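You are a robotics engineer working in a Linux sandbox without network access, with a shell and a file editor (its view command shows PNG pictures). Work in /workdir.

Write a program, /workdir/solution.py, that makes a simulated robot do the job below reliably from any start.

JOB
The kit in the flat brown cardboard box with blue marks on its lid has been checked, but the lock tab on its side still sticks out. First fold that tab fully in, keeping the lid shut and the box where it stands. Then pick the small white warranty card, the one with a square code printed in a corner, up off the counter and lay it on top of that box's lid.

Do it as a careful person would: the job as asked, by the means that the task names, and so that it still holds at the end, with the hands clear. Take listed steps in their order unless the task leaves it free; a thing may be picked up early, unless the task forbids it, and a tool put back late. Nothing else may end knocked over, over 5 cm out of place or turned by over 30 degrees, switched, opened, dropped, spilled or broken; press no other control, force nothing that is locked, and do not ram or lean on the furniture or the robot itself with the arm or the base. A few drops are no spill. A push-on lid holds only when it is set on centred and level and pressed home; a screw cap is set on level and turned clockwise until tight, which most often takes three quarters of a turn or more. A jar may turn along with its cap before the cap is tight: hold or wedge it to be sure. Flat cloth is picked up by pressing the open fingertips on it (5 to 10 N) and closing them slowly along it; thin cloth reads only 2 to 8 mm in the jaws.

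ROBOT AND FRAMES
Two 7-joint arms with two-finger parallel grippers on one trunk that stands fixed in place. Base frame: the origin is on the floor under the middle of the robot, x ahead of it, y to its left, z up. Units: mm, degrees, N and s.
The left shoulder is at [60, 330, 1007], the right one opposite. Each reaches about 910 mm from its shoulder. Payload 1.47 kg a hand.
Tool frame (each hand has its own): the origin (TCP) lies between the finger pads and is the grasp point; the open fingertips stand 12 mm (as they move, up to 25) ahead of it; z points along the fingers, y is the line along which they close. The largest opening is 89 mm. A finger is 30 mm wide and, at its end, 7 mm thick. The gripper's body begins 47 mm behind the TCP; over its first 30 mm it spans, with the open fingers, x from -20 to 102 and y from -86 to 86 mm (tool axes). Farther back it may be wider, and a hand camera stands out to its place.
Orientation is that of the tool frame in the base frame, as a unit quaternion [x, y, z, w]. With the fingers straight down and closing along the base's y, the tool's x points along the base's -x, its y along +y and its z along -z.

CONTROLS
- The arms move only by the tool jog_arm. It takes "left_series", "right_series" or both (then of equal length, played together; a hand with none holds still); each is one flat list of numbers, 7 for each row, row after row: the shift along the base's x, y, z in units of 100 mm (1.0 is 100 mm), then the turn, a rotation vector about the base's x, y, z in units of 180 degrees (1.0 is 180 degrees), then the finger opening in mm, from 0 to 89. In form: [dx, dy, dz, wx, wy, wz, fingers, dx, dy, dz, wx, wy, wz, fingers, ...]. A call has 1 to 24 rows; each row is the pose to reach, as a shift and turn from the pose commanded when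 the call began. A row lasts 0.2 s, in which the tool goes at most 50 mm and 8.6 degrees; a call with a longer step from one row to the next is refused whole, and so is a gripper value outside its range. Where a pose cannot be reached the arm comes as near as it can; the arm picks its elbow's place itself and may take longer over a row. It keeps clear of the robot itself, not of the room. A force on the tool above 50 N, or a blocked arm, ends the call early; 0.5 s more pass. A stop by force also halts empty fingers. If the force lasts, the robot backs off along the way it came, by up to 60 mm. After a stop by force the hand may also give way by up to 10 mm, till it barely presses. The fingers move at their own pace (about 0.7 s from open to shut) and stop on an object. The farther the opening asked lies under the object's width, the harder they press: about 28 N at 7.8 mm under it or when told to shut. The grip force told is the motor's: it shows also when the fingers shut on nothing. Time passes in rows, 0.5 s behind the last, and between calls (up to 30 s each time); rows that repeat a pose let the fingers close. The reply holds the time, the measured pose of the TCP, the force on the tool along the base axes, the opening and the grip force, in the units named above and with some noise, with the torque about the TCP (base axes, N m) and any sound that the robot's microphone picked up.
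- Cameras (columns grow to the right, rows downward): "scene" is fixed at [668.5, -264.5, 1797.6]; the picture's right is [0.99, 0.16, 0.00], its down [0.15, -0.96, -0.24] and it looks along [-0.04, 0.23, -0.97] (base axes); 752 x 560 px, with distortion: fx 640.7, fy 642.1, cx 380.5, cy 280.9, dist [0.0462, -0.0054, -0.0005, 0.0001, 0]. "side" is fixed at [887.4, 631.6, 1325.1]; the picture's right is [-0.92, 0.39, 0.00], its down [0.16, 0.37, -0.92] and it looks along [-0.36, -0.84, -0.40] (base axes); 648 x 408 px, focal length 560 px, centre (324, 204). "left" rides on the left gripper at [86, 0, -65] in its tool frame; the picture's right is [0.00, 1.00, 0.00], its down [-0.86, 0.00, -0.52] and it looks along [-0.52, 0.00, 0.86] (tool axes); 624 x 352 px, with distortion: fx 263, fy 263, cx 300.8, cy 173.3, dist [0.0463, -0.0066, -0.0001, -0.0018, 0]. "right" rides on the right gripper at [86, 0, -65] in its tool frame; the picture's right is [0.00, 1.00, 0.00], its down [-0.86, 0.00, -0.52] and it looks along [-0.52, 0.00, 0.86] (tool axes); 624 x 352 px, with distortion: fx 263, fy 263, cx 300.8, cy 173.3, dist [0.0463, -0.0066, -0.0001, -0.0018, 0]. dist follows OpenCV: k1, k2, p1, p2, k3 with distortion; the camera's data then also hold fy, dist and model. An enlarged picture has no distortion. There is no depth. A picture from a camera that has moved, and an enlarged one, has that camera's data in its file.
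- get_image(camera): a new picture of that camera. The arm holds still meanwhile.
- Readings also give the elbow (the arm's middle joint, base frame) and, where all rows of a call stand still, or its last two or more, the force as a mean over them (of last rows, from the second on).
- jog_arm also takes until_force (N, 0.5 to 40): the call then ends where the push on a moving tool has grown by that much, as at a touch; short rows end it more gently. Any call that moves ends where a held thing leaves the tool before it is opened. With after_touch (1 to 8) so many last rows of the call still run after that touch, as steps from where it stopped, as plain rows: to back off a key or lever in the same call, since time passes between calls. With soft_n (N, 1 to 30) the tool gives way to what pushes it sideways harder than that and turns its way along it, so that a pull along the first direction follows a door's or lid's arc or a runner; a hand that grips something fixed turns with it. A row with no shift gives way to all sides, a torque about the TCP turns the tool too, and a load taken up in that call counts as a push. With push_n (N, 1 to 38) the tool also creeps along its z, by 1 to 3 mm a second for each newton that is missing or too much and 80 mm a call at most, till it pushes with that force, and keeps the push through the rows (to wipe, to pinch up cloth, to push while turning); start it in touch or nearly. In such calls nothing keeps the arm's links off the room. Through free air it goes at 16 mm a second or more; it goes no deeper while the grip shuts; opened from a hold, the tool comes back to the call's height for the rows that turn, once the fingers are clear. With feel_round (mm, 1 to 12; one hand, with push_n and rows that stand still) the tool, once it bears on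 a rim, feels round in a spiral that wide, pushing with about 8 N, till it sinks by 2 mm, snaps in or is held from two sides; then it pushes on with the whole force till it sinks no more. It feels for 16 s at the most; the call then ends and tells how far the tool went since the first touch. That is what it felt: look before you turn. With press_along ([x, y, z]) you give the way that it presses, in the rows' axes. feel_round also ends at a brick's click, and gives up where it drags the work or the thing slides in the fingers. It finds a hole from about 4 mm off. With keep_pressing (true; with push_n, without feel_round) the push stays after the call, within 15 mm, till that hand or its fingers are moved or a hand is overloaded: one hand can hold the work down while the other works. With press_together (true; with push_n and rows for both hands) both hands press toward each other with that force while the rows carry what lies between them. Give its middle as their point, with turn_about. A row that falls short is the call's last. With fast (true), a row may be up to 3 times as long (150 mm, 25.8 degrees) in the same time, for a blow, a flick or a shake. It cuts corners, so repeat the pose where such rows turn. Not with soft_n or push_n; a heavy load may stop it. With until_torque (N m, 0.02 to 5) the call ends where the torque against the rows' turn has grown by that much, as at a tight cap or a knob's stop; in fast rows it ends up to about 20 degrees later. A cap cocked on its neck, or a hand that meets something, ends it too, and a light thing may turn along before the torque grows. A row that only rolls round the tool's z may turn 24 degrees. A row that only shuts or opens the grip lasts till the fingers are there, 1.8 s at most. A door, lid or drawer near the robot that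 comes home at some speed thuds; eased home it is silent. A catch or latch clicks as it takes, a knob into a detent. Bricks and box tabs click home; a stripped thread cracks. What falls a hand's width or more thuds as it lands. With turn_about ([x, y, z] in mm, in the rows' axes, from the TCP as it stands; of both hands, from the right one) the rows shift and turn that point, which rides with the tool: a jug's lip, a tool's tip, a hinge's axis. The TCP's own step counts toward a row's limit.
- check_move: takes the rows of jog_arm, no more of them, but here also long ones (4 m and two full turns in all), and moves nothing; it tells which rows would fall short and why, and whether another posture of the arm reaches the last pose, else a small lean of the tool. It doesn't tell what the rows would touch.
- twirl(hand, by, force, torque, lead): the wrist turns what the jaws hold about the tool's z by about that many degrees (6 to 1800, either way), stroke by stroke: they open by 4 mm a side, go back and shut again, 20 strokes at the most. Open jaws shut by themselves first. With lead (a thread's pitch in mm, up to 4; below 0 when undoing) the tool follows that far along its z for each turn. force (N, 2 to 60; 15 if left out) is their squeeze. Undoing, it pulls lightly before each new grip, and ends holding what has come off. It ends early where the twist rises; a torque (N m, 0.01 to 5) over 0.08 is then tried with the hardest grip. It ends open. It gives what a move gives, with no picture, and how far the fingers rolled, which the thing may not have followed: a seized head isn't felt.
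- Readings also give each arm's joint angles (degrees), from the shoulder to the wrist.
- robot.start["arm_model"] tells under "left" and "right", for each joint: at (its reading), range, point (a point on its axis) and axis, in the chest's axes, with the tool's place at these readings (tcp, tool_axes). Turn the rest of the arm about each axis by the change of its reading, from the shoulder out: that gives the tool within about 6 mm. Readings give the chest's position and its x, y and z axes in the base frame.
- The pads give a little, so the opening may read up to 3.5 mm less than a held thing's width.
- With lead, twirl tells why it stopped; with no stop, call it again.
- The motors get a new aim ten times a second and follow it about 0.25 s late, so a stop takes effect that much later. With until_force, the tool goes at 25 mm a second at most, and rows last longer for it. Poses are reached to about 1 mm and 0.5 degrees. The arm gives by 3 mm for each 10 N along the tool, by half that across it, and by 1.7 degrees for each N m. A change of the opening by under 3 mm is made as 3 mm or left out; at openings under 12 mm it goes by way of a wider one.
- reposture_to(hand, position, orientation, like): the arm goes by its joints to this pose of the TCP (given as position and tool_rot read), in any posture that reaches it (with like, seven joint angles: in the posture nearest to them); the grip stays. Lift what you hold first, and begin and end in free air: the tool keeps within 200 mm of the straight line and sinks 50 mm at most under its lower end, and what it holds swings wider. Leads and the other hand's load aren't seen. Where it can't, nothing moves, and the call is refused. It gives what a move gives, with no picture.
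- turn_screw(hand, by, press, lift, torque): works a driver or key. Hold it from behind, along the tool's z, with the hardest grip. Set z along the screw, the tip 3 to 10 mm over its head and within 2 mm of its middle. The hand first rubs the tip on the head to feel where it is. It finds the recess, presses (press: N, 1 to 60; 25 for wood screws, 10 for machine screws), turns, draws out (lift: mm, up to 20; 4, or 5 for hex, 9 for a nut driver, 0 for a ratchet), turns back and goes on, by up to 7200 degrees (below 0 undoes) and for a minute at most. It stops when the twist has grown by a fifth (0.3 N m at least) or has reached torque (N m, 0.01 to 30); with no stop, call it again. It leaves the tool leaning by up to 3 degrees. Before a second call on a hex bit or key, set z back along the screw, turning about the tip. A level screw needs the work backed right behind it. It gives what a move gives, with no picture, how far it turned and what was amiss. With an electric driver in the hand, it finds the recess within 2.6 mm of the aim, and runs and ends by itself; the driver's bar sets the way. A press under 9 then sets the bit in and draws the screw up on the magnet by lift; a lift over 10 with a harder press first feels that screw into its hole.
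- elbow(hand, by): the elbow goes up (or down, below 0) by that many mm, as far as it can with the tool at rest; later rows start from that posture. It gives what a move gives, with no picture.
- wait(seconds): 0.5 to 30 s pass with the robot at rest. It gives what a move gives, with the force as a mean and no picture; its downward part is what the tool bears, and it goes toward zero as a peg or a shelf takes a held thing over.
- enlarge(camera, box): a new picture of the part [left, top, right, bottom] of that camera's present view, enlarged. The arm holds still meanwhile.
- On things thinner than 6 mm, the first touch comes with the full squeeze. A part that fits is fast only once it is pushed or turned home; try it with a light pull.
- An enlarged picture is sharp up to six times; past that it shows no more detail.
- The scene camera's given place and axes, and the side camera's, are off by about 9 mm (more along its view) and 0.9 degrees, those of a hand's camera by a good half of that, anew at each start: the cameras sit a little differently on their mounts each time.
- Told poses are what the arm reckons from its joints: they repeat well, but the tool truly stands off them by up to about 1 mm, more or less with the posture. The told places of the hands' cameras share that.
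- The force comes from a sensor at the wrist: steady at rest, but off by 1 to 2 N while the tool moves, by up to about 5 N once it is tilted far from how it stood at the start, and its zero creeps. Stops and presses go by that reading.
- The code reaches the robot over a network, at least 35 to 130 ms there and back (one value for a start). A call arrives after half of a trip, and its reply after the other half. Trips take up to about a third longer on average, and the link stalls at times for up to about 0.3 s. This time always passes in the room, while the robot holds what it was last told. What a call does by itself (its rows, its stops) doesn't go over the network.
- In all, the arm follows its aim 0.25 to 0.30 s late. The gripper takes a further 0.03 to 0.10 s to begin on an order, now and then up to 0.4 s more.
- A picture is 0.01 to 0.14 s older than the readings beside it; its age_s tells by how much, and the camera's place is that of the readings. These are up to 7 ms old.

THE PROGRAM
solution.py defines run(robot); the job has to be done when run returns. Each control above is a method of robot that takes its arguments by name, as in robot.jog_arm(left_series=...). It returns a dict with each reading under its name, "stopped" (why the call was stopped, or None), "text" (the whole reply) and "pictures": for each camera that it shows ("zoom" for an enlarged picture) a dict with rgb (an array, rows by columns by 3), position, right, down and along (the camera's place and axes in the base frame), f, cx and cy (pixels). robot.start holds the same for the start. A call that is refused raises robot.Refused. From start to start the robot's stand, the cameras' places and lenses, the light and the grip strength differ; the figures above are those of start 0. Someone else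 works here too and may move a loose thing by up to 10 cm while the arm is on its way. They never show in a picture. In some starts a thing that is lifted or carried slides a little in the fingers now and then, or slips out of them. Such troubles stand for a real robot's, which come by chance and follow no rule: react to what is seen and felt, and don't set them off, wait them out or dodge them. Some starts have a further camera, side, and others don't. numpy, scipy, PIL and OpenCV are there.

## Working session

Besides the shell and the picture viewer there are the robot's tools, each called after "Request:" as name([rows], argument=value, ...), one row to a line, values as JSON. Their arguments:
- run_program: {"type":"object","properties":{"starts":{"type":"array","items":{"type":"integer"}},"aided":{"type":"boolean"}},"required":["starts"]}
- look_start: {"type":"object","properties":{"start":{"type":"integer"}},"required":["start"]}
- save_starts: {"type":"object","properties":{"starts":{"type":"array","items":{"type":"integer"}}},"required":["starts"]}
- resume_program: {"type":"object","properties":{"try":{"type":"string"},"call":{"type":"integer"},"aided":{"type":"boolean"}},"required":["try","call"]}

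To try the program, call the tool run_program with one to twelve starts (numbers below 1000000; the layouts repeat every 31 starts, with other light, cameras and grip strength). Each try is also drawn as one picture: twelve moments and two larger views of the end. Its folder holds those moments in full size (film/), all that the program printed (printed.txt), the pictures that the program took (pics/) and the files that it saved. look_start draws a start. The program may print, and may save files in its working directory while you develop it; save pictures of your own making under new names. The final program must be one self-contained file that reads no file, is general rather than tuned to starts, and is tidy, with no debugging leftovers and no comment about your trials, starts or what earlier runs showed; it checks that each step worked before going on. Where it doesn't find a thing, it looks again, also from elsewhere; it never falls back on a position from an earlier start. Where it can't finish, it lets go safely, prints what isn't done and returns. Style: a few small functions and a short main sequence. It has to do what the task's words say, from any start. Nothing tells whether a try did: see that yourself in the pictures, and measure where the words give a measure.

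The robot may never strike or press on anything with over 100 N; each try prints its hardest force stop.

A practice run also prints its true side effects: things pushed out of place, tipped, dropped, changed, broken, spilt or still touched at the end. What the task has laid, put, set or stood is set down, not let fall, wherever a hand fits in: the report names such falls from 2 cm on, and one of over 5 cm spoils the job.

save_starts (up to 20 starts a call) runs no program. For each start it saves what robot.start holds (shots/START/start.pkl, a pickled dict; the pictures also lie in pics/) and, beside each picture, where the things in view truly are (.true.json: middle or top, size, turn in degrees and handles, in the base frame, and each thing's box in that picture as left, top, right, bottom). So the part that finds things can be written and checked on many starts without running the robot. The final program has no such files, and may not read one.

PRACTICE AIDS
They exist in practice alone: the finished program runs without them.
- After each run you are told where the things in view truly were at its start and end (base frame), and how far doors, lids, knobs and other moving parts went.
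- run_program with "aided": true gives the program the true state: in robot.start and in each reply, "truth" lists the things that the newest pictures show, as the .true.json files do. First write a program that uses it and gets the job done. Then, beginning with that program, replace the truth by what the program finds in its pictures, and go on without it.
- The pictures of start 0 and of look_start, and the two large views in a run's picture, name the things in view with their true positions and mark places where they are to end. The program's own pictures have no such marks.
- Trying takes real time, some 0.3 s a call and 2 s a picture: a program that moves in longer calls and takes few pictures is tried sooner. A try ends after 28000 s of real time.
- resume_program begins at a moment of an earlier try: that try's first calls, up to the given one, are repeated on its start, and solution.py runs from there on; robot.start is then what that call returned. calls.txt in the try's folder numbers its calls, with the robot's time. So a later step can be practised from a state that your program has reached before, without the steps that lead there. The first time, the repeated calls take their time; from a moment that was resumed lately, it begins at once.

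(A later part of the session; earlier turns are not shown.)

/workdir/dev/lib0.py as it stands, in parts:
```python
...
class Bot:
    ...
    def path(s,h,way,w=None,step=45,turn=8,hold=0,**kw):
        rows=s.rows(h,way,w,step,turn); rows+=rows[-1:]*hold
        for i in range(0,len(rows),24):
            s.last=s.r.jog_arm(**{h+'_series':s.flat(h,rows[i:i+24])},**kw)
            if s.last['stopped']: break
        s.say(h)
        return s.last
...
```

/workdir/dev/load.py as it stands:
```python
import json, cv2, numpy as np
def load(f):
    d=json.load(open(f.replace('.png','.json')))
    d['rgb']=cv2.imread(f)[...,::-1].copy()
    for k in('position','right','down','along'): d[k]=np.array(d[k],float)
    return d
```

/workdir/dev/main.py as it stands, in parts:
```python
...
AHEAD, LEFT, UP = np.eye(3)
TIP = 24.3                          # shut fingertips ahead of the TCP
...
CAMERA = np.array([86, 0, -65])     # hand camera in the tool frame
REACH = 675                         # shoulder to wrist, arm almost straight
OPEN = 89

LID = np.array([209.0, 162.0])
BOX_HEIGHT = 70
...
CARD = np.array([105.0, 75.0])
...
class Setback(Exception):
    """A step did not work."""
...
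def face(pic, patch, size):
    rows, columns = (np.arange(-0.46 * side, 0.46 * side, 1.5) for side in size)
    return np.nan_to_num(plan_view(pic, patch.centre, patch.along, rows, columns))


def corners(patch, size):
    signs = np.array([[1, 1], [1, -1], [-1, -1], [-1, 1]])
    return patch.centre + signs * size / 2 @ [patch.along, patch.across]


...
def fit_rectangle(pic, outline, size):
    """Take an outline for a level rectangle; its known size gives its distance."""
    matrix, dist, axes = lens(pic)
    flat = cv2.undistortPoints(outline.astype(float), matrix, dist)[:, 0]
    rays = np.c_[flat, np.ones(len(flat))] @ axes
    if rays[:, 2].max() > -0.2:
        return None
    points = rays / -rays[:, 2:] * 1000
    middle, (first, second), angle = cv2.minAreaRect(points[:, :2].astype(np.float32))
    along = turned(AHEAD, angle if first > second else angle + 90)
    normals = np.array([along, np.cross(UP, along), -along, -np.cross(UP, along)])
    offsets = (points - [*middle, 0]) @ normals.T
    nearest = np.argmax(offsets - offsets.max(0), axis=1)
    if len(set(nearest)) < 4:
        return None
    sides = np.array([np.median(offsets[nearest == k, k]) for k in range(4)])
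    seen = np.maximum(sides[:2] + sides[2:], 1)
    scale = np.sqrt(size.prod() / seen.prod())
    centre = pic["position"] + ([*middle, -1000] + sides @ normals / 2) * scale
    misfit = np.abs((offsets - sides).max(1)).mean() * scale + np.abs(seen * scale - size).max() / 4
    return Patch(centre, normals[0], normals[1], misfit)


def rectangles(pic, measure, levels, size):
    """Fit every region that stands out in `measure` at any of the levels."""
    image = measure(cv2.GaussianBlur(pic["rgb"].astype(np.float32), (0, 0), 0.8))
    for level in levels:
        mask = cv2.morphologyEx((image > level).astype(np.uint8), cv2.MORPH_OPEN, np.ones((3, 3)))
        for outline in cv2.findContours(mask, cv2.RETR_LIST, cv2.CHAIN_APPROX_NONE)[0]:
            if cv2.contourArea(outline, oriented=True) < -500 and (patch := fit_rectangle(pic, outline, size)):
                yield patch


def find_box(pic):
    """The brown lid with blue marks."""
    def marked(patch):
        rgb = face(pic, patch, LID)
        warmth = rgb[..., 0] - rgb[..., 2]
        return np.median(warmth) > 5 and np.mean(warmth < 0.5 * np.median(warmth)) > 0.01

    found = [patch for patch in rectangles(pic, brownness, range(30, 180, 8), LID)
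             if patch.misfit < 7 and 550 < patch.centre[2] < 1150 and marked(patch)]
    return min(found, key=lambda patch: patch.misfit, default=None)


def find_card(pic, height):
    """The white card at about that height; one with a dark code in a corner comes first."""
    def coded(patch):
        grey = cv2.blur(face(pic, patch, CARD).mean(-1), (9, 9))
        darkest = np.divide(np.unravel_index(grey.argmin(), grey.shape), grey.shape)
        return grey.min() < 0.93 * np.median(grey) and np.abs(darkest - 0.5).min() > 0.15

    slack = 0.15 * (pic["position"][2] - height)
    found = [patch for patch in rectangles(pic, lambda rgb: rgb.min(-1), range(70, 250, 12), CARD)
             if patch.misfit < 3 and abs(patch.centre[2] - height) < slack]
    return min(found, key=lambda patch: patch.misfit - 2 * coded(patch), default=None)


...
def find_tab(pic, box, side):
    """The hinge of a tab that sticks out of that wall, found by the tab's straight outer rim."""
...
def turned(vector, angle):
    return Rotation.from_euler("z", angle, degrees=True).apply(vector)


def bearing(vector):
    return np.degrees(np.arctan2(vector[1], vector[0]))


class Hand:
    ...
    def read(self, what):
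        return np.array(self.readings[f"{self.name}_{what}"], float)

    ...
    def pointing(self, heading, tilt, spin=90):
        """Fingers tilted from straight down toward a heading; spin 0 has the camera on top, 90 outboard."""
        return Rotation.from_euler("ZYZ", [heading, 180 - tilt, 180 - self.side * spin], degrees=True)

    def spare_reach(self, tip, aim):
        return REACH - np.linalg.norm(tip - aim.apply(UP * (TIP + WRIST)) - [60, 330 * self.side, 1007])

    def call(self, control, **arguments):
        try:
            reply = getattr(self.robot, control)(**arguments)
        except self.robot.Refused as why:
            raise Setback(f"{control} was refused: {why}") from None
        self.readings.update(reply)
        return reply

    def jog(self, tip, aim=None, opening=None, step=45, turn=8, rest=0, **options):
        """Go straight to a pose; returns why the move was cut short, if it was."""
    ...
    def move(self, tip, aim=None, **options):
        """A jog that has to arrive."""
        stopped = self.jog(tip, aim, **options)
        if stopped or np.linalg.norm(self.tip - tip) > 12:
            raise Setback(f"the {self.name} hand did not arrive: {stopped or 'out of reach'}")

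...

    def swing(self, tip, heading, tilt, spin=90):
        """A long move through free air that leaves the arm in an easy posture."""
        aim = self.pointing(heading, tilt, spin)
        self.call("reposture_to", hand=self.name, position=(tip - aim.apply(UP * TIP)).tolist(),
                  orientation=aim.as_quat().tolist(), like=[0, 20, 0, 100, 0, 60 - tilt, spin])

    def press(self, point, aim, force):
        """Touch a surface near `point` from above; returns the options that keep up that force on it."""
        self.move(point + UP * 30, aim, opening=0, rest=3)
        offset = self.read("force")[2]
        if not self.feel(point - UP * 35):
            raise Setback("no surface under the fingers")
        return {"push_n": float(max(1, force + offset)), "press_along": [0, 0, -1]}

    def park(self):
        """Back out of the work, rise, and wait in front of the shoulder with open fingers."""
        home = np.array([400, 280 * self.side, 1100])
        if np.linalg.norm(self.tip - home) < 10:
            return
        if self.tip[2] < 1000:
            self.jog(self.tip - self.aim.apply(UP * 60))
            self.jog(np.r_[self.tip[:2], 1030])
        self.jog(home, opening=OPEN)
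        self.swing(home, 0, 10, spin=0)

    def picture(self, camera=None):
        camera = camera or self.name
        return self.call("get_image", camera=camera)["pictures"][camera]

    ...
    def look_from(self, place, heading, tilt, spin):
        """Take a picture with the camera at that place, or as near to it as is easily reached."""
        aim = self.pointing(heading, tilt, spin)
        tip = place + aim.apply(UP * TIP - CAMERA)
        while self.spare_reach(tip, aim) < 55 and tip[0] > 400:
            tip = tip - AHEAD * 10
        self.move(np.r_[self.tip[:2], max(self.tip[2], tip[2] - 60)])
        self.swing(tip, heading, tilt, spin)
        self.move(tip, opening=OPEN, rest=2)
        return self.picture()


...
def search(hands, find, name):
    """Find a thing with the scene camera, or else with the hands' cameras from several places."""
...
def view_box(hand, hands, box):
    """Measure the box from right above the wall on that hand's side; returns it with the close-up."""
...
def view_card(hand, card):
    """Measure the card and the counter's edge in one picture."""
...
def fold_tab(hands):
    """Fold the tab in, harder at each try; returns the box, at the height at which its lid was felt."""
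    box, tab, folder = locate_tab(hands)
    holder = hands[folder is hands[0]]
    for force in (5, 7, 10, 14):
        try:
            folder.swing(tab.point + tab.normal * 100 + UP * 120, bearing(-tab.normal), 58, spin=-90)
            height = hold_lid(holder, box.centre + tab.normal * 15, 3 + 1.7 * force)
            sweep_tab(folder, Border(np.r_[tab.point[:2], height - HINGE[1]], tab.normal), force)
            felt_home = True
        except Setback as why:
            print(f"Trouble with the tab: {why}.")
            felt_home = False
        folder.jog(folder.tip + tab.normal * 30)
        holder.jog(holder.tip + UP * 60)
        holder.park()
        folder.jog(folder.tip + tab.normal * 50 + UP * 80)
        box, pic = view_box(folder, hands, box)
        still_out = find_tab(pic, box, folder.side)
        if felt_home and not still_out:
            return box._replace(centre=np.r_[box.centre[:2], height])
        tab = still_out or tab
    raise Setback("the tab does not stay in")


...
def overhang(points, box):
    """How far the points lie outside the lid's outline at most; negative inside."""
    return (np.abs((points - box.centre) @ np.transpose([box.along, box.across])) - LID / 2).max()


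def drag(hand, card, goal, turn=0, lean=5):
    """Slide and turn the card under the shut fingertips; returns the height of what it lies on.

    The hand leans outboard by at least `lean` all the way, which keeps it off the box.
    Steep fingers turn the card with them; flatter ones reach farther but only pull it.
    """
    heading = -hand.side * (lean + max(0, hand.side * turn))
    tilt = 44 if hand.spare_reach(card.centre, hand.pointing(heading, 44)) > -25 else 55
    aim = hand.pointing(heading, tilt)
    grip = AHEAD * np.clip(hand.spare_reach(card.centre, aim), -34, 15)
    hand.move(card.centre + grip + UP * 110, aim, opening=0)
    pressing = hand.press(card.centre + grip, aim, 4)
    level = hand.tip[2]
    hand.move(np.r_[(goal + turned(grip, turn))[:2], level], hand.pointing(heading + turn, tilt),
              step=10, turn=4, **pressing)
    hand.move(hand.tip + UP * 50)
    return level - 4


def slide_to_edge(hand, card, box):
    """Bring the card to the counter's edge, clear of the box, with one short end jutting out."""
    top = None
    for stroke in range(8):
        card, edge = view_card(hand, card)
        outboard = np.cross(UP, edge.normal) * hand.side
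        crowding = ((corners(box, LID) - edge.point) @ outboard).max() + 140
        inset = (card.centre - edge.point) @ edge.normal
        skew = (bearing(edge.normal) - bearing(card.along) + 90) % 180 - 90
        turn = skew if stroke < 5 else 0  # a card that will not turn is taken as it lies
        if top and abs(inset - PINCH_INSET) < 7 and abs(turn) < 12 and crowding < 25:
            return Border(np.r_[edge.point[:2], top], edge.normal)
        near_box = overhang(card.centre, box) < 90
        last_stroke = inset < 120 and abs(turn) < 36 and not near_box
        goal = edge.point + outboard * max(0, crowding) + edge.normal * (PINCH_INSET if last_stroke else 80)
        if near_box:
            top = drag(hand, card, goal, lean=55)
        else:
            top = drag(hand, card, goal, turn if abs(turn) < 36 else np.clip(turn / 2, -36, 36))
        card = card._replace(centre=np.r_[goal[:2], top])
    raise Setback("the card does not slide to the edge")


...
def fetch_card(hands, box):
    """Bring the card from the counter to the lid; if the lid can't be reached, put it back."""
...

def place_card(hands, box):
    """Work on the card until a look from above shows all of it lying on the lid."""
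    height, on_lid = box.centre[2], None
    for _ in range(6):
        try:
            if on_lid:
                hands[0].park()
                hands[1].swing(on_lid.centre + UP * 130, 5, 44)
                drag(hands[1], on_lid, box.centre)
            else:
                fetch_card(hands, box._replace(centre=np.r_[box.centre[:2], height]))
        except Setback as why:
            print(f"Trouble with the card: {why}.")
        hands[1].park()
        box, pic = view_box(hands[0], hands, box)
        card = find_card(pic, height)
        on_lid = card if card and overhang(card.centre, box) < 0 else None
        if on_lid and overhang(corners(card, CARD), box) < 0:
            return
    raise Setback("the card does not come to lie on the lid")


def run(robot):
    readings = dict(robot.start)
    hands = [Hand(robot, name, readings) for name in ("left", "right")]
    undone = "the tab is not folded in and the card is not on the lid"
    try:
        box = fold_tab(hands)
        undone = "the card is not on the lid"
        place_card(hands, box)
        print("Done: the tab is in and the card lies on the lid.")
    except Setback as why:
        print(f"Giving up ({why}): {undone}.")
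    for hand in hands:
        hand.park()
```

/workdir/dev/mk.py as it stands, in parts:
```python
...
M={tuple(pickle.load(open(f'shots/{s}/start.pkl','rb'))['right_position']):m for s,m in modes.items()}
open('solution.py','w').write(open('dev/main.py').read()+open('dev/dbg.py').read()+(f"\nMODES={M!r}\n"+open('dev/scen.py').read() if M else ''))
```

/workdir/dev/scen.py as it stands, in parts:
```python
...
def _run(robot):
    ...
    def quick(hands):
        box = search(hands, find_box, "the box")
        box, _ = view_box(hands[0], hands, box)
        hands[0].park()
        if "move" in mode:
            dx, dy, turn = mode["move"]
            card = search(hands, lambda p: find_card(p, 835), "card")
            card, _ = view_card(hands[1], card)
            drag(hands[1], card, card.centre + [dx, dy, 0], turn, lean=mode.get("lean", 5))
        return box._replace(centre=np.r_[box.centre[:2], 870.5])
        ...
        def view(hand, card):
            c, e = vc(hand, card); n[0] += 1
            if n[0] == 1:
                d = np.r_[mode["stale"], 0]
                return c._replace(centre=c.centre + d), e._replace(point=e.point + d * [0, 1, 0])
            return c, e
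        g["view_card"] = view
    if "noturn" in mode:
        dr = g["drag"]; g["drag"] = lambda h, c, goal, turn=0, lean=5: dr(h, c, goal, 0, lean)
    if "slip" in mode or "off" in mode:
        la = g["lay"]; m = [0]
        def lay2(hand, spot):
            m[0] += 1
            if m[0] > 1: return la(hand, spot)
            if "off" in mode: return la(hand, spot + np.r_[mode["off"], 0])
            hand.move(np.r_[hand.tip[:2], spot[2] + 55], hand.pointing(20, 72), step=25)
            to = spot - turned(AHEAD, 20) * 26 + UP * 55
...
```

```bash
cd /workdir; python3 - <<'E'
s=open('dev/main.py').read()
def rep(a,b):
    global s
    assert s.count(a)==1,(s.count(a),a); s=s.replace(a,b)
def block(start,end,new):
    global s
    a=s.index(start); b=s.index(end,a); s=s[:a]+new+s[b:]
rep("OPEN = 89\n","OPEN = 89\nCLEAR = 960                         # the fingers stay above this height while a hand only looks\n")
block("def rectangles(","def find_card(",'''def rectangles(pic, measure, levels, size):
    """Fit every region that stands out in `measure` at any of the levels, bridging bites out of it."""
    image = measure(cv2.GaussianBlur(pic["rgb"].astype(np.float32), (0, 0), 0.8))
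    for level in levels:
        mask = cv2.morphologyEx((image > level).astype(np.uint8), cv2.MORPH_OPEN, np.ones((3, 3)))
        for outline in cv2.findContours(mask, cv2.RETR_LIST, cv2.CHAIN_APPROX_NONE)[0]:
            hull = cv2.convexHull(outline)
            if -cv2.contourArea(outline, oriented=True) > max(500, 0.7 * cv2.contourArea(hull)):
                rim = np.argwhere(cv2.polylines(np.zeros_like(mask), [hull], True, 1))[:, ::-1]
                if patch := fit_rectangle(pic, rim, size):
                    yield patch


def find_box(pic):
    """The brown lid with blue marks, at working height and within reach."""
    def marked(patch):
        rgb = face(pic, patch, LID)
        warmth = rgb[..., 0] - rgb[..., 2]
        return np.median(warmth) > 5 and np.mean(warmth < 0.5 * np.median(warmth)) > 0.01

    found = [patch for patch in rectangles(pic, brownness, range(30, 180, 8), LID)
             if patch.misfit < 5 and np.all(np.abs(patch.centre - [700, 0, 880]) < [330, 600, 180]) and marked(patch)]
    return min(found, key=lambda patch: patch.misfit, default=None)


''')
rep("flat = cv2.undistortPoints(outline.astype(float), matrix, dist)[:, 0]","flat = cv2.undistortPoints(outline[:, None].astype(float), matrix, dist)[:, 0]")
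block("    def swing(","    def press(",'''    def swing(self, tip, heading, tilt, spin=90):
        """A long move through free air that leaves the arm in an easy posture."""
        aim = self.pointing(heading, tilt, spin)
        if stopped := self.call("reposture_to", hand=self.name, position=(tip - aim.apply(UP * TIP)).tolist(),
                                orientation=aim.as_quat().tolist(), like=[0, 20, 0, 100, 0, 60 - tilt, spin])["stopped"]:
            raise Setback(stopped)

''')
block("    def park(","    def picture(",'''    def rise(self):
        """Back out of the work and go up, with the fingers turning downward."""
        if self.tip[2] < CLEAR - 10:
            fingers = self.aim.apply(UP)
            self.jog(self.tip - fingers * 55)
            self.jog(np.r_[self.tip[:2], CLEAR + 60], Rotation.from_rotvec(np.cross(UP, fingers) * 0.7) * self.aim)

    def park(self):
        """Wait in front of the shoulder, out of the cameras' way."""
        home = np.array([400, 280 * self.side, 1100])
        if np.linalg.norm(self.tip - home) > 10:
            self.rise()
            try:
                self.swing(home, 0, 10, spin=0)
            except Setback:
                self.jog(home, self.pointing(0, 10))

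''')
block("        aim = self.pointing(heading, tilt, spin)\n        tip = place","        self.swing(tip, heading",'''        aim = self.pointing(heading, tilt, spin)
        tip = place + aim.apply(UP * TIP - CAMERA)
        tip[2] = max(tip[2], CLEAR)
        while self.spare_reach(tip, aim) < 55 and tip[0] > 400:
            tip[0] -= 10
        self.rise()
''')
rep("        folder.jog(folder.tip + tab.normal * 50 + UP * 80)\n","")
block("def drag(","def slide_to_edge(",'''def drag(hand, card, goal, grip, turn=0, lean=5):
    """Slide and turn the card, pressing it at `grip` from its middle; returns the height it lies at.

    The hand leans outboard by at least `lean` all the way, which keeps it off the box.
    Steep fingers turn the card with them; flatter ones reach farther but only pull it.
    """
    heading = -hand.side * (lean + max(0, hand.side * turn))
    tilt = 44 if hand.spare_reach(card.centre, hand.pointing(heading, 44)) > -32 else 55
    aim = hand.pointing(heading, tilt)
    grip = grip + AHEAD * np.clip(hand.spare_reach(card.centre + grip, aim), -50, 0)
    hand.move(card.centre + grip + UP * 110, aim, opening=0)
    pressing = hand.press(card.centre + grip, aim, 4)
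    level = hand.tip[2]
    hand.move(np.r_[(goal + turned(grip, turn))[:2], level], hand.pointing(heading + turn, tilt),
              step=10, turn=4, **pressing)
    hand.move(hand.tip + UP * 50)
    return level - 4


''')
rep("""        card, edge = view_card(hand, card)
        outboard""","""        card, edge = view_card(hand, card)
        if overhang(card.centre, box) < 0:
            raise Setback("the card is no longer on the counter")
        outboard""")
rep("drag(hand, card, goal, lean=55)","drag(hand, card, goal, outboard * 15, lean=55)")
rep("drag(hand, card, goal, turn if abs(turn) < 36 else np.clip(turn / 2, -36, 36))","drag(hand, card, goal, edge.normal * 15, turn if abs(turn) < 36 else np.clip(turn / 2, -36, 36))")
block("def place_card(","def run(",'''def centre_card(hands, card, box):
    """Draw a card that juts over the lid's rim to the lid's middle."""
    hand = hands[bool(card.centre[1] < box.centre[1] + 30)]
    inward = turned(AHEAD, bearing(box.centre - card.centre))
    hand.swing(card.centre + UP * 130, -5 * hand.side, 44)
    drag(hand, card, box.centre, inward * 20)


def check_lid(hand, hands, box):
    """Look at the lid from above; returns the box, at its felt height, and the card if it lies there."""
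    hands[hand is hands[0]].park()
    seen, pic = view_box(hand, hands, box)
    hand.park()
    card = find_card(pic, seen.centre[2])
    on_lid = card if card and overhang(card.centre, seen) < 8 else None
    return seen._replace(centre=np.r_[seen.centre[:2], box.centre[2]]), on_lid


def place_card(hands, box):
    """Work on the card until a look from above shows all of it lying on the lid."""
    on_lid = None
    for viewer in hands * 3:
        try:
            if on_lid:
                centre_card(hands, on_lid, box)
            else:
                fetch_card(hands, box)
        except Setback as why:
            print(f"Trouble with the card: {why}.")
        box, on_lid = check_lid(viewer, hands, box)
        if on_lid and overhang(corners(on_lid, CARD), box) < 0:
            return
    raise Setback("the card does not come to lie on the lid")


''')
open('dev/main.py','w').write(s)
d=open('dev/scen.py').read()
d=d.replace("card.centre + [dx, dy, 0], turn,","card.centre + [dx, dy, 0], AHEAD * mode.get('grip', 0), turn,").replace("lambda h, c, goal, turn=0, lean=5: dr(h, c, goal, 0, lean)","lambda h, c, goal, grip, turn=0, lean=5: dr(h, c, goal, grip, 0, lean)")
open('dev/scen.py','w').write(d)
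E
cat > dev/t6.py <<'E'
import sys,glob,re,pickle,numpy as np; sys.path.insert(0,'dev')
import main as M
from load import load
from multiprocessing import Pool
np.set_printoptions(precision=1,suppress=True,linewidth=200)
def job(a):
    f,T,used=a; pic=load(f); out=[]; cam=f.split('_')[-1][:-4]
    b=M.find_box(pic)
    if b and 'box lid' in T or used=='find_box' : out.append(('box',cam,f,None if b is None or 'box lid' not in T else b.centre-T['box lid'],b and b.misfit))
    elif b: out.append(('box?',cam,f,b.centre,b.misfit))
    if cam in('scene','right') and 'warranty card' in T or cam=='zoom' and T.get('warranty card',[0,0,0])[2]>850:
        t=np.array(T['warranty card']); c=M.find_card(pic,835 if cam=='scene' else t[2])
        out.append(('card',cam,f,c and c.centre-t,c and c.misfit))
    if cam=='zoom' and b and 'tab' in T and pic['position'][1]>b.centre[1]:
        t=M.find_tab(pic,b,1); out.append(('tab%d'%(T['tab']>20),cam,f,np.array([float(t is not None)]*3),0))
    return out
jobs=[]
for d in sorted(glob.glob(sys.argv[1] if len(sys.argv)>1 else 'runs/01[2-9]_start*')):
    fs=[f for f in sorted(glob.glob(d+'/pics/*.png')) if not f.split('/')[-1].startswith('000')]
    parts=re.split(r'\n\d+ (?=get_image|enlarge)',open(d+'/log.txt').read())[1:]
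    for f,p in list(zip(fs,parts))[:16]:
        T={m[0]:eval(m[1]) for m in re.findall(r"TRUE (warranty card|box lid) \{'centre': (\[.*?\])",p)}
        m=re.search(r"lock tab.*?'now': ([-\d.]+)",p)
        if m: T['tab']=float(m[1])
        u=re.search(r'find_\w+',p); jobs.append((f,T,u and u[0]))
for f in glob.glob('shots/*/pics/*scene.png'):
    import json
    tr=json.load(open(f.replace('.png','.true.json'))); tr=tr if isinstance(tr,list) else tr['things']
    jobs.append((f,{t['name']:t['centre'] for t in tr if t['name'] in('box lid','warranty card')},'find_box'))
R=[r for o in Pool(4).map(job,jobs) for r in o]
for key in sorted({r[:2] for r in R}):
    g=[r for r in R if r[:2]==key]; ok=[r for r in g if r[3] is not None]
    E=np.array([r[3] for r in ok])
    print(key,len(g),'missed',[r[2] for r in g if r[3] is None][:5],'min',E.min(0),'max',E.max(0),'misfit max %.1f'%max(r[4] for r in ok))
E
time python3 dev/t6.py
```

```text
('box', 'left') 101 missed ['runs/015_start20/pics/069_left.png', 'runs/015_start21/pics/067_left.png', 'runs/015_start21/pics/077_left.png'] min [-6.4 -3.9 -6. ] max [11.7 11.2 29.3] misfit max 2.3
('box', 'right') 59 missed [] min [-381.1 -126.4 -156.3] max [11.6  4.  63.6] misfit max 5.0
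('box', 'scene') 103 missed ['runs/015_start21/pics/072_scene.png'] min [-21.3 -36.5 -54. ] max [23.5 23.6 72.1] misfit max 2.5
('box', 'zoom') 100 missed ['runs/015_start20/pics/070_zoom.png', 'runs/015_start21/pics/068_zoom.png'] min [-7.  -2.9 -1.8] max [10.5 11.5 28.3] misfit max 2.2
('card', 'right') 118 missed [] min [-10.6  -8.  -18.5] max [12.8 10.9 10. ] misfit max 0.5
('card', 'scene') 103 missed [] min [-22.9 -30.3 -44. ] max [26.8 23.  46.5] misfit max 0.7
('card', 'zoom') 22 missed [] min [ -6.4  -4.9 -14. ] max [10.   4.2 23.1] misfit max 0.4
('tab0', 'zoom') 62 missed [] min [0. 0. 0.] max [0. 0. 0.] misfit max 0.0
('tab1', 'zoom') 36 missed [] min [1. 1. 1.] max [1. 1. 1.] misfit max 0.0
real	0m31.925s
user	1m0.194s
sys	0m2.376s
```

```bash
cd /workdir; cat dev/main.py
```

```text
"""Fold the box's lock tab in, then lay the warranty card on the box's lid.

Lengths are in mm, angles in degrees, forces in N, places in the base frame.
"""
from collections import namedtuple

import cv2
import numpy as np
from scipy.spatial.transform import Rotation

AHEAD, LEFT, UP = np.eye(3)

TIP = 24.3                          # shut fingertips ahead of the TCP
WRIST = 247                         # wrist joint behind the TCP
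CAMERA = np.array([86, 0, -65])     # hand camera in the tool frame
REACH = 675                         # shoulder to wrist, arm almost straight
OPEN = 89
CLEAR = 960                         # the fingers stay above this height while a hand only looks

LID = np.array([209.0, 162.0])
BOX_HEIGHT = 70
TAB_WIDTH = 50
HINGE = (87, 33)                    # tab's hinge: out from the lid's middle, and below it
CARD = np.array([105.0, 75.0])
PINCH_INSET = 18                    # card's middle stays this far inside the counter's edge

# A level rectangle: middle, directions of its long and short sides, and how badly it fitted.
Patch = namedtuple("Patch", "centre along across misfit")
# A point on a straight border, and the level direction square to it.
Border = namedtuple("Border", "point normal")


class Setback(Exception):
    """A step did not work."""


# ---------------------------------------------------------------- pictures

def lens(pic):
    matrix = np.array([[pic["f"], 0, pic["cx"]], [0, pic.get("fy", pic["f"]), pic["cy"]], [0, 0, 1]])
    return matrix, np.array(pic.get("dist", np.zeros(5)), float), np.array([pic["right"], pic["down"], pic["along"]])


def pixels(pic, points):
    matrix, dist, axes = lens(pic)
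    local = (np.reshape(points, (-1, 3)) - pic["position"]) @ axes.T
    flat = cv2.projectPoints(local, np.zeros(3), np.zeros(3), matrix, dist)[0]
    return flat.reshape(np.shape(points)[:-1] + (2,))


def plan_view(pic, origin, direction, rows, columns):
    """Resample a picture on a level grid whose rows advance along `direction`."""
    grid = origin + np.outer(rows, direction)[:, None] + np.outer(columns, np.cross(UP, direction))
    return cv2.remap(pic["rgb"].astype(np.float32), pixels(pic, grid).astype(np.float32), None,
                     cv2.INTER_LINEAR, borderValue=(np.nan,) * 3)


def face(pic, patch, size):
    rows, columns = (np.arange(-0.46 * side, 0.46 * side, 1.5) for side in size)
    return np.nan_to_num(plan_view(pic, patch.centre, patch.along, rows, columns))


def corners(patch, size):
    signs = np.array([[1, 1], [1, -1], [-1, -1], [-1, 1]])
    return patch.centre + signs * size / 2 @ [patch.along, patch.across]


def brownness(rgb):
    return rgb @ np.float32([0.5, 0.5, -0.5])


def fit_rectangle(pic, outline, size):
    """Take an outline for a level rectangle; its known size gives its distance."""
    matrix, dist, axes = lens(pic)
    flat = cv2.undistortPoints(outline[:, None].astype(float), matrix, dist)[:, 0]
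    rays = np.c_[flat, np.ones(len(flat))] @ axes
    if rays[:, 2].max() > -0.2:
        return None
    points = rays / -rays[:, 2:] * 1000
    middle, (first, second), angle = cv2.minAreaRect(points[:, :2].astype(np.float32))
    along = turned(AHEAD, angle if first > second else angle + 90)
    normals = np.array([along, np.cross(UP, along), -along, -np.cross(UP, along)])
    offsets = (points - [*middle, 0]) @ normals.T
    nearest = np.argmax(offsets - offsets.max(0), axis=1)
    if len(set(nearest)) < 4:
        return None
    sides = np.array([np.median(offsets[nearest == k, k]) for k in range(4)])
    seen = np.maximum(sides[:2] + sides[2:], 1)
    scale = np.sqrt(size.prod() / seen.prod())
    centre = pic["position"] + ([*middle, -1000] + sides @ normals / 2) * scale
    misfit = np.abs((offsets - sides).max(1)).mean() * scale + np.abs(seen * scale - size).max() / 4
    return Patch(centre, normals[0], normals[1], misfit)


def rectangles(pic, measure, levels, size):
    """Fit every region that stands out in `measure` at any of the levels, bridging bites out of it."""
    image = measure(cv2.GaussianBlur(pic["rgb"].astype(np.float32), (0, 0), 0.8))
    for level in levels:
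        mask = cv2.morphologyEx((image > level).astype(np.uint8), cv2.MORPH_OPEN, np.ones((3, 3)))
        for outline in cv2.findContours(mask, cv2.RETR_LIST, cv2.CHAIN_APPROX_NONE)[0]:
            hull = cv2.convexHull(outline)
            if -cv2.contourArea(outline, oriented=True) > max(500, 0.7 * cv2.contourArea(hull)):
                rim = np.argwhere(cv2.polylines(np.zeros_like(mask), [hull], True, 1))[:, ::-1]
                if patch := fit_rectangle(pic, rim, size):
                    yield patch


def find_box(pic):
    """The brown lid with blue marks, at working height and within reach."""
    def marked(patch):
        rgb = face(pic, patch, LID)
        warmth = rgb[..., 0] - rgb[..., 2]
        return np.median(warmth) > 5 and np.mean(warmth < 0.5 * np.median(warmth)) > 0.01

    found = [patch for patch in rectangles(pic, brownness, range(30, 180, 8), LID)
             if patch.misfit < 5 and np.all(np.abs(patch.centre - [700, 0, 880]) < [330, 600, 180]) and marked(patch)]
    return min(found, key=lambda patch: patch.misfit, default=None)


def find_card(pic, height):
    """The white card at about that height; one with a dark code in a corner comes first."""
    def coded(patch):
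        grey = cv2.blur(face(pic, patch, CARD).mean(-1), (9, 9))
        darkest = np.divide(np.unravel_index(grey.argmin(), grey.shape), grey.shape)
        return grey.min() < 0.93 * np.median(grey) and np.abs(darkest - 0.5).min() > 0.15

    slack = 0.15 * (pic["position"][2] - height)
    found = [patch for patch in rectangles(pic, lambda rgb: rgb.min(-1), range(70, 250, 12), CARD)
             if patch.misfit < 3 and abs(patch.centre[2] - height) < slack]
    return min(found, key=lambda patch: patch.misfit - 2 * coded(patch), default=None)


def long_side(box, side):
    """Hinge-high middle of the box's long wall on the robot's left (+1) or right (-1)."""
    out = box.across * np.copysign(1, box.across[1] * side)
    return Border(box.centre + out * HINGE[0] - UP * HINGE[1], out)


def find_tab(pic, box, side):
    """The hinge of a tab that sticks out of that wall, found by the tab's straight outer rim."""
    wall = long_side(box, side)
    columns = np.arange(-LID[0] / 2, LID[0] / 2)
    strip = brownness(plan_view(pic, wall.point, wall.normal, np.arange(10, 46), columns))
    strip = cv2.blur(strip, (3, 3)) / np.median(brownness(face(pic, box, LID)))
    rim = cv2.blur(np.clip(np.nan_to_num(strip[:-6] - strip[6:]) / 0.2, -1, 1), (TAB_WIDTH, 1))
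    if rim.max() < 0.6:
        return None
    return Border(wall.point + np.cross(UP, wall.normal) * columns[rim.max(0).argmax()], wall.normal)


def find_edge(pic, point):
    """The counter's front edge near a point on it: the sharpest long step up from the dark floor."""
    rows = np.arange(-420.0, 60)
    best, edge = 0.3, None
    for heading in range(-20, 21, 2):
        inward = turned(AHEAD, heading)
        blue = np.log(plan_view(pic, point, inward, rows, np.arange(-110, 110, 2))[..., 2] + 20)
        steps = np.median(np.nan_to_num(blue[5:] - blue[:-5]), axis=1)
        if steps.max() > best:
            best, edge = steps.max(), Border(point + inward * (rows[steps.argmax()] + 2.5), inward)
    return edge


# ---------------------------------------------------------------- hands

def turned(vector, angle):
    return Rotation.from_euler("z", angle, degrees=True).apply(vector)


def bearing(vector):
    return np.degrees(np.arctan2(vector[1], vector[0]))


class Hand:
    """One arm, steered by the tip of its shut fingers."""

    def __init__(self, robot, name, readings):
        self.robot, self.name, self.readings = robot, name, readings
        self.side = 1 if name == "left" else -1
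        self.opening = OPEN

    def read(self, what):
        return np.array(self.readings[f"{self.name}_{what}"], float)

    @property
    def aim(self):
        return Rotation.from_quat(self.read("tool_rot"))

    @property
    def tip(self):
        return self.read("position") + self.aim.apply(UP * TIP)

    @property
    def holding(self):
        return self.opening == 0 and 0.6 < self.read("width") < 5

    def pointing(self, heading, tilt, spin=90):
        """Fingers tilted from straight down toward a heading; spin 0 has the camera on top, 90 outboard."""
        return Rotation.from_euler("ZYZ", [heading, 180 - tilt, 180 - self.side * spin], degrees=True)

    def spare_reach(self, tip, aim):
        return REACH - np.linalg.norm(tip - aim.apply(UP * (TIP + WRIST)) - [60, 330 * self.side, 1007])

    def call(self, control, **arguments):
        try:
            reply = getattr(self.robot, control)(**arguments)
        except self.robot.Refused as why:
            raise Setback(f"{control} was refused: {why}") from None
        self.readings.update(reply)
        return reply

    def jog(self, tip, aim=None, opening=None, step=45, turn=8, rest=0, **options):
        """Go straight to a pose; returns why the move was cut short, if it was."""
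        self.opening = self.opening if opening is None else opening
        start, first = self.tip, self.aim
        twist = ((first if aim is None else aim) * first.inv()).as_rotvec()
        count = int(max(np.linalg.norm(tip - start) / step, np.degrees(np.linalg.norm(twist)) / turn)) + 1
        shares = np.minimum(np.arange(1, count + rest + 1) / count, 1)
        for part in np.array_split(shares, (len(shares) + 23) // 24):
            aims = Rotation.from_rotvec(np.outer(part, twist)) * first
            places = start + np.outer(part, tip - start) - aims.apply(UP * TIP)
            rows = np.c_[(places - self.read("position")) / 100, (aims * self.aim.inv()).as_rotvec() / np.pi,
                         np.full(len(part), self.opening)]
            if stopped := self.call("jog_arm", **{f"{self.name}_series": rows.ravel().tolist()}, **options)["stopped"]:
                return stopped
        return None

    def move(self, tip, aim=None, **options):
        """A jog that has to arrive."""
        stopped = self.jog(tip, aim, **options)
        if stopped or np.linalg.norm(self.tip - tip) > 12:
            raise Setback(f"the {self.name} hand did not arrive: {stopped or 'out of reach'}")

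    def feel(self, tip, force=2, step=3):
        """Creep toward a point; tells whether something was met on the way."""
        return bool(self.jog(tip, step=step, until_force=force))

    def swing(self, tip, heading, tilt, spin=90):
        """A long move through free air that leaves the arm in an easy posture."""
        aim = self.pointing(heading, tilt, spin)
        if stopped := self.call("reposture_to", hand=self.name, position=(tip - aim.apply(UP * TIP)).tolist(),
                                orientation=aim.as_quat().tolist(), like=[0, 20, 0, 100, 0, 60 - tilt, spin])["stopped"]:
            raise Setback(stopped)

    def press(self, point, aim, force):
        """Touch a surface near `point` from above; returns the options that keep up that force on it."""
        self.move(point + UP * 30, aim, opening=0, rest=3)
        offset = self.read("force")[2]
        if not self.feel(point - UP * 35):
            raise Setback("no surface under the fingers")
        return {"push_n": float(max(1, force + offset)), "press_along": [0, 0, -1]}

    def rise(self):
        """Back out of the work and go up, with the fingers turning downward."""
        if self.tip[2] < CLEAR - 10:
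            fingers = self.aim.apply(UP)
            self.jog(self.tip - fingers * 55)
            self.jog(np.r_[self.tip[:2], CLEAR + 60], Rotation.from_rotvec(np.cross(UP, fingers) * 0.7) * self.aim)

    def park(self):
        """Wait in front of the shoulder, out of the cameras' way."""
        home = np.array([400, 280 * self.side, 1100])
        if np.linalg.norm(self.tip - home) > 10:
            self.rise()
            try:
                self.swing(home, 0, 10, spin=0)
            except Setback:
                self.jog(home, self.pointing(0, 10))

    def picture(self, camera=None):
        camera = camera or self.name
        return self.call("get_image", camera=camera)["pictures"][camera]

    def close_up(self, pic, points):
        """Enlarge the part of this hand's picture round the points; it is also exposed for that part."""
        spots = pixels(pic, points)
        box = np.clip([spots.min(0) - 30, spots.max(0) + 30], 0, pic["rgb"].shape[1::-1])
        return self.call("enlarge", camera=self.name, box=box.astype(int).ravel().tolist())["pictures"]["zoom"]

    def look_from(self, place, heading, tilt, spin):
        """Take a picture with the camera at that place, or as near to it as is easily reached."""
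        aim = self.pointing(heading, tilt, spin)
        tip = place + aim.apply(UP * TIP - CAMERA)
        tip[2] = max(tip[2], CLEAR)
        while self.spare_reach(tip, aim) < 55 and tip[0] > 400:
            tip[0] -= 10
        self.rise()
        self.swing(tip, heading, tilt, spin)
        self.move(tip, opening=OPEN, rest=2)
        return self.picture()


# ---------------------------------------------------------------- looking

def search(hands, find, name):
    """Find a thing with the scene camera, or else with the hands' cameras from several places."""
    for hand in hands:
        hand.park()
    if found := find(hands[0].picture("scene")):
        return found
    for sideways in (0, 200, 400):
        for hand in hands:
            found = find(hand.look_from(np.array([680, sideways * hand.side, 1230]), 0, 45, 0))
            hand.park()
            if found:
                return found
    raise Setback(f"{name} is not to be seen")


def view_box(hand, hands, box):
    """Measure the box from right above the wall on that hand's side; returns it with the close-up."""
    for _ in range(4):
        wall = long_side(box, hand.side)
        pic = hand.look_from(wall.point + UP * 345, -27 * hand.side, 38, 0)
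        zoom = hand.close_up(pic, corners(find_box(pic) or box, LID + 50))
        seen = find_box(zoom)
        if seen and np.linalg.norm((long_side(seen, hand.side).point - pic["position"]) @ wall.normal) < 35:
            return seen, zoom
        box = seen or search(hands, find_box, "the box")
    raise Setback("no clear view of the box")


def view_card(hand, card):
    """Measure the card and the counter's edge in one picture."""
    for offset in ([-80, 130 * hand.side, 270], [-130, 90 * hand.side, 310]):
        pic = hand.look_from(card.centre + offset, 0, 20, 90)
        if (seen := find_card(pic, card.centre[2])) and (edge := find_edge(pic, seen.centre)):
            return seen, edge
    raise Setback("no clear view of the card and the counter's edge")


# ---------------------------------------------------------------- the tab

def locate_tab(hands):
    """Returns the box, its tab's hinge and the hand on that side."""
    box = search(hands, find_box, "the box")
    for hand in hands * 2:
        box, pic = view_box(hand, hands, box)
        if tab := find_tab(pic, box, hand.side):
            return box, tab, hand
        hand.park()
    raise Setback("the tab is not to be seen")


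def hold_lid(hand, spot, force):
    """Pin the light box down by its lid; returns the lid's height."""
    hand.swing(spot + UP * 120, -20 * hand.side, 35)
    pressing = hand.press(spot, hand.aim, force)
    height = hand.tip[2] - 3
    hand.move(hand.tip, rest=5, keep_pressing=True, **pressing)
    return height


def sweep_tab(hand, tab, force):
    """Get under the tab, lift it round its hinge and push it home."""
    hinge, out = tab
    beside = np.cross(out, UP) * hand.side * (TAB_WIDTH + 8) + UP * 10
    hand.move(hinge + beside + out * 45 + UP * 30, opening=0)
    hand.move(hinge + beside + out * 30)
    if not hand.feel(hinge + beside - out * 15, step=2):
        raise Setback("the box's wall is not where it was seen")
    hinge = hinge + out * ((hand.tip - hinge) @ out - 3)
    hand.move(hinge + beside + out * 48)
    hand.move(hinge + out * 48 - UP * 5)
    hand.feel(hinge + out * 48 - UP * 36)
    low = hand.tip[2] - hinge[2] + 1.5
    for gap, height in ((48, low), (22, low), (23, -4), (22, 6), (19, 12)):
        if hand.feel(hinge + out * gap + UP * height, force, step=4):
            raise Setback("the tab resists")
    hand.feel(hinge + out * 16 + UP * 15, force)
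    for _ in range(2):  # the jolt of the tab snapping in can end a push early
        hand.feel(hinge + out * 2 + UP * 15, force, step=1.5)
    if (hand.tip - hinge) @ out > 14:
        raise Setback("the tab stopped short of the wall")


def fold_tab(hands):
    """Fold the tab in, harder at each try; returns the box, at the height at which its lid was felt."""
    box, tab, folder = locate_tab(hands)
    holder = hands[folder is hands[0]]
    for force in (5, 7, 10, 14):
        try:
            folder.swing(tab.point + tab.normal * 100 + UP * 120, bearing(-tab.normal), 58, spin=-90)
            height = hold_lid(holder, box.centre + tab.normal * 15, 3 + 1.7 * force)
            sweep_tab(folder, Border(np.r_[tab.point[:2], height - HINGE[1]], tab.normal), force)
            felt_home = True
        except Setback as why:
            print(f"Trouble with the tab: {why}.")
            felt_home = False
        folder.jog(folder.tip + tab.normal * 30)
        holder.jog(holder.tip + UP * 60)
        holder.park()
        box, pic = view_box(folder, hands, box)
        still_out = find_tab(pic, box, folder.side)
        if felt_home and not still_out:
            return box._replace(centre=np.r_[box.centre[:2], height])
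        tab = still_out or tab
    raise Setback("the tab does not stay in")


# ---------------------------------------------------------------- the card

def overhang(points, box):
    """How far the points lie outside the lid's outline at most; negative inside."""
    return (np.abs((points - box.centre) @ np.transpose([box.along, box.across])) - LID / 2).max()


def drag(hand, card, goal, grip, turn=0, lean=5):
    """Slide and turn the card, pressing it at `grip` from its middle; returns the height it lies at.

    The hand leans outboard by at least `lean` all the way, which keeps it off the box.
    Steep fingers turn the card with them; flatter ones reach farther but only pull it.
    """
    heading = -hand.side * (lean + max(0, hand.side * turn))
    tilt = 44 if hand.spare_reach(card.centre, hand.pointing(heading, 44)) > -32 else 55
    aim = hand.pointing(heading, tilt)
    grip = grip + AHEAD * np.clip(hand.spare_reach(card.centre + grip, aim), -50, 0)
    hand.move(card.centre + grip + UP * 110, aim, opening=0)
    pressing = hand.press(card.centre + grip, aim, 4)
    level = hand.tip[2]
    hand.move(np.r_[(goal + turned(grip, turn))[:2], level], hand.pointing(heading + turn, tilt),
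              step=10, turn=4, **pressing)
    hand.move(hand.tip + UP * 50)
    return level - 4


def slide_to_edge(hand, card, box):
    """Bring the card to the counter's edge, clear of the box, with one short end jutting out."""
    top = None
    for stroke in range(8):
        card, edge = view_card(hand, card)
        if overhang(card.centre, box) < 0:
            raise Setback("the card is no longer on the counter")
        outboard = np.cross(UP, edge.normal) * hand.side
        crowding = ((corners(box, LID) - edge.point) @ outboard).max() + 140
        inset = (card.centre - edge.point) @ edge.normal
        skew = (bearing(edge.normal) - bearing(card.along) + 90) % 180 - 90
        turn = skew if stroke < 5 else 0  # a card that will not turn is taken as it lies
        if top and abs(inset - PINCH_INSET) < 7 and abs(turn) < 12 and crowding < 25:
            return Border(np.r_[edge.point[:2], top], edge.normal)
        near_box = overhang(card.centre, box) < 90
        last_stroke = inset < 120 and abs(turn) < 36 and not near_box
        goal = edge.point + outboard * max(0, crowding) + edge.normal * (PINCH_INSET if last_stroke else 80)
        if near_box:
            top = drag(hand, card, goal, outboard * 15, lean=55)
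        else:
            top = drag(hand, card, goal, edge.normal * 15, turn if abs(turn) < 36 else np.clip(turn / 2, -36, 36))
        card = card._replace(centre=np.r_[goal[:2], top])
    raise Setback("the card does not slide to the edge")


def pinch(hand, edge):
    """Take the card's jutting end by its faces and bring it in over the counter."""
    point, inward = edge
    heading = bearing(inward)
    hand.move(point - inward * 62 + UP * 100, hand.pointing(heading, 60), opening=34)
    hand.move(point - inward * 62 + UP, hand.pointing(heading, 76))
    if not hand.feel(point + inward * 25 + UP, step=4):
        raise Setback("the counter's edge is not where it was seen")
    hand.move(hand.tip - inward * 10)
    hand.move(hand.tip, opening=0, rest=3)
    if not hand.holding:
        raise Setback("the fingers missed the card")
    hand.move(hand.tip + inward * 30 + UP * 28, step=12)
    hand.move(hand.tip + inward * 50 + UP * 25, step=20)


def lay(hand, spot):
    """Carry the card over, lower it until its middle lies on the spot, and slip the lower finger out."""
    heading = -20 * hand.side
    forward = turned(AHEAD, heading)
    end = spot - forward * 34
    hand.move(np.r_[hand.tip[:2], max(hand.tip[2], spot[2] + 55)], hand.pointing(heading, 72), step=25)
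    hand.move(np.r_[(end + forward * 8)[:2], hand.tip[2]], step=35)
    if not hand.holding:
        raise Setback("the card slipped out")
    hand.move(end + forward * 4 + UP * 30, step=10)
    hand.move(end + UP * 22, hand.pointing(heading, 60), step=10, turn=5)
    if not hand.feel(end - UP * 12, step=2):
        raise Setback("nothing is under the card")
    # The lower fingertip stays put while the jaws open and then steepen, so the card slides off it.
    lower_tip, to_middle = hand.tip + UP * 2, LEFT * hand.side * 14
    hand.move(lower_tip + hand.aim.apply(to_middle))
    hand.move(hand.tip, opening=28, rest=2)
    steep = hand.pointing(heading, 40)
    hand.move(lower_tip + steep.apply(to_middle), steep, turn=4)
    hand.move(hand.tip - forward * 45, step=6)


def fetch_card(hands, box):
    """Bring the card from the counter to the lid; if the lid can't be reached, put it back."""
    card = search(hands, lambda pic: find_card(pic, box.centre[2] - BOX_HEIGHT / 2), "the card")
    hand = hands[bool(card.centre[1] < box.centre[1])]
    edge = slide_to_edge(hand, card, box)
    try:
        pinch(hand, edge)
        lay(hand, box.centre)
    except Setback:
        if hand.holding:
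            hand.jog(np.r_[hand.tip[:2], box.centre[2] + 60], step=20)
            lay(hand, edge.point + edge.normal * 130)
        raise


def centre_card(hands, card, box):
    """Draw a card that juts over the lid's rim to the lid's middle."""
    hand = hands[bool(card.centre[1] < box.centre[1] + 30)]
    inward = turned(AHEAD, bearing(box.centre - card.centre))
    hand.swing(card.centre + UP * 130, -5 * hand.side, 44)
    drag(hand, card, box.centre, inward * 20)


def check_lid(hand, hands, box):
    """Look at the lid from above; returns the box, at its felt height, and the card if it lies there."""
    hands[hand is hands[0]].park()
    seen, pic = view_box(hand, hands, box)
    hand.park()
    card = find_card(pic, seen.centre[2])
    on_lid = card if card and overhang(card.centre, seen) < 8 else None
    return seen._replace(centre=np.r_[seen.centre[:2], box.centre[2]]), on_lid


def place_card(hands, box):
    """Work on the card until a look from above shows all of it lying on the lid."""
    on_lid = None
    for viewer in hands * 3:
        try:
            if on_lid:
                centre_card(hands, on_lid, box)
            else:
                fetch_card(hands, box)
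        except Setback as why:
            print(f"Trouble with the card: {why}.")
        box, on_lid = check_lid(viewer, hands, box)
        if on_lid and overhang(corners(on_lid, CARD), box) < 0:
            return
    raise Setback("the card does not come to lie on the lid")


def run(robot):
    readings = dict(robot.start)
    hands = [Hand(robot, name, readings) for name in ("left", "right")]
    undone = "the tab is not folded in and the card is not on the lid"
    try:
        box = fold_tab(hands)
        undone = "the card is not on the lid"
        place_card(hands, box)
        print("Done: the tab is in and the card lies on the lid.")
    except Setback as why:
        print(f"Giving up ({why}): {undone}.")
    for hand in hands:
        hand.park()
```

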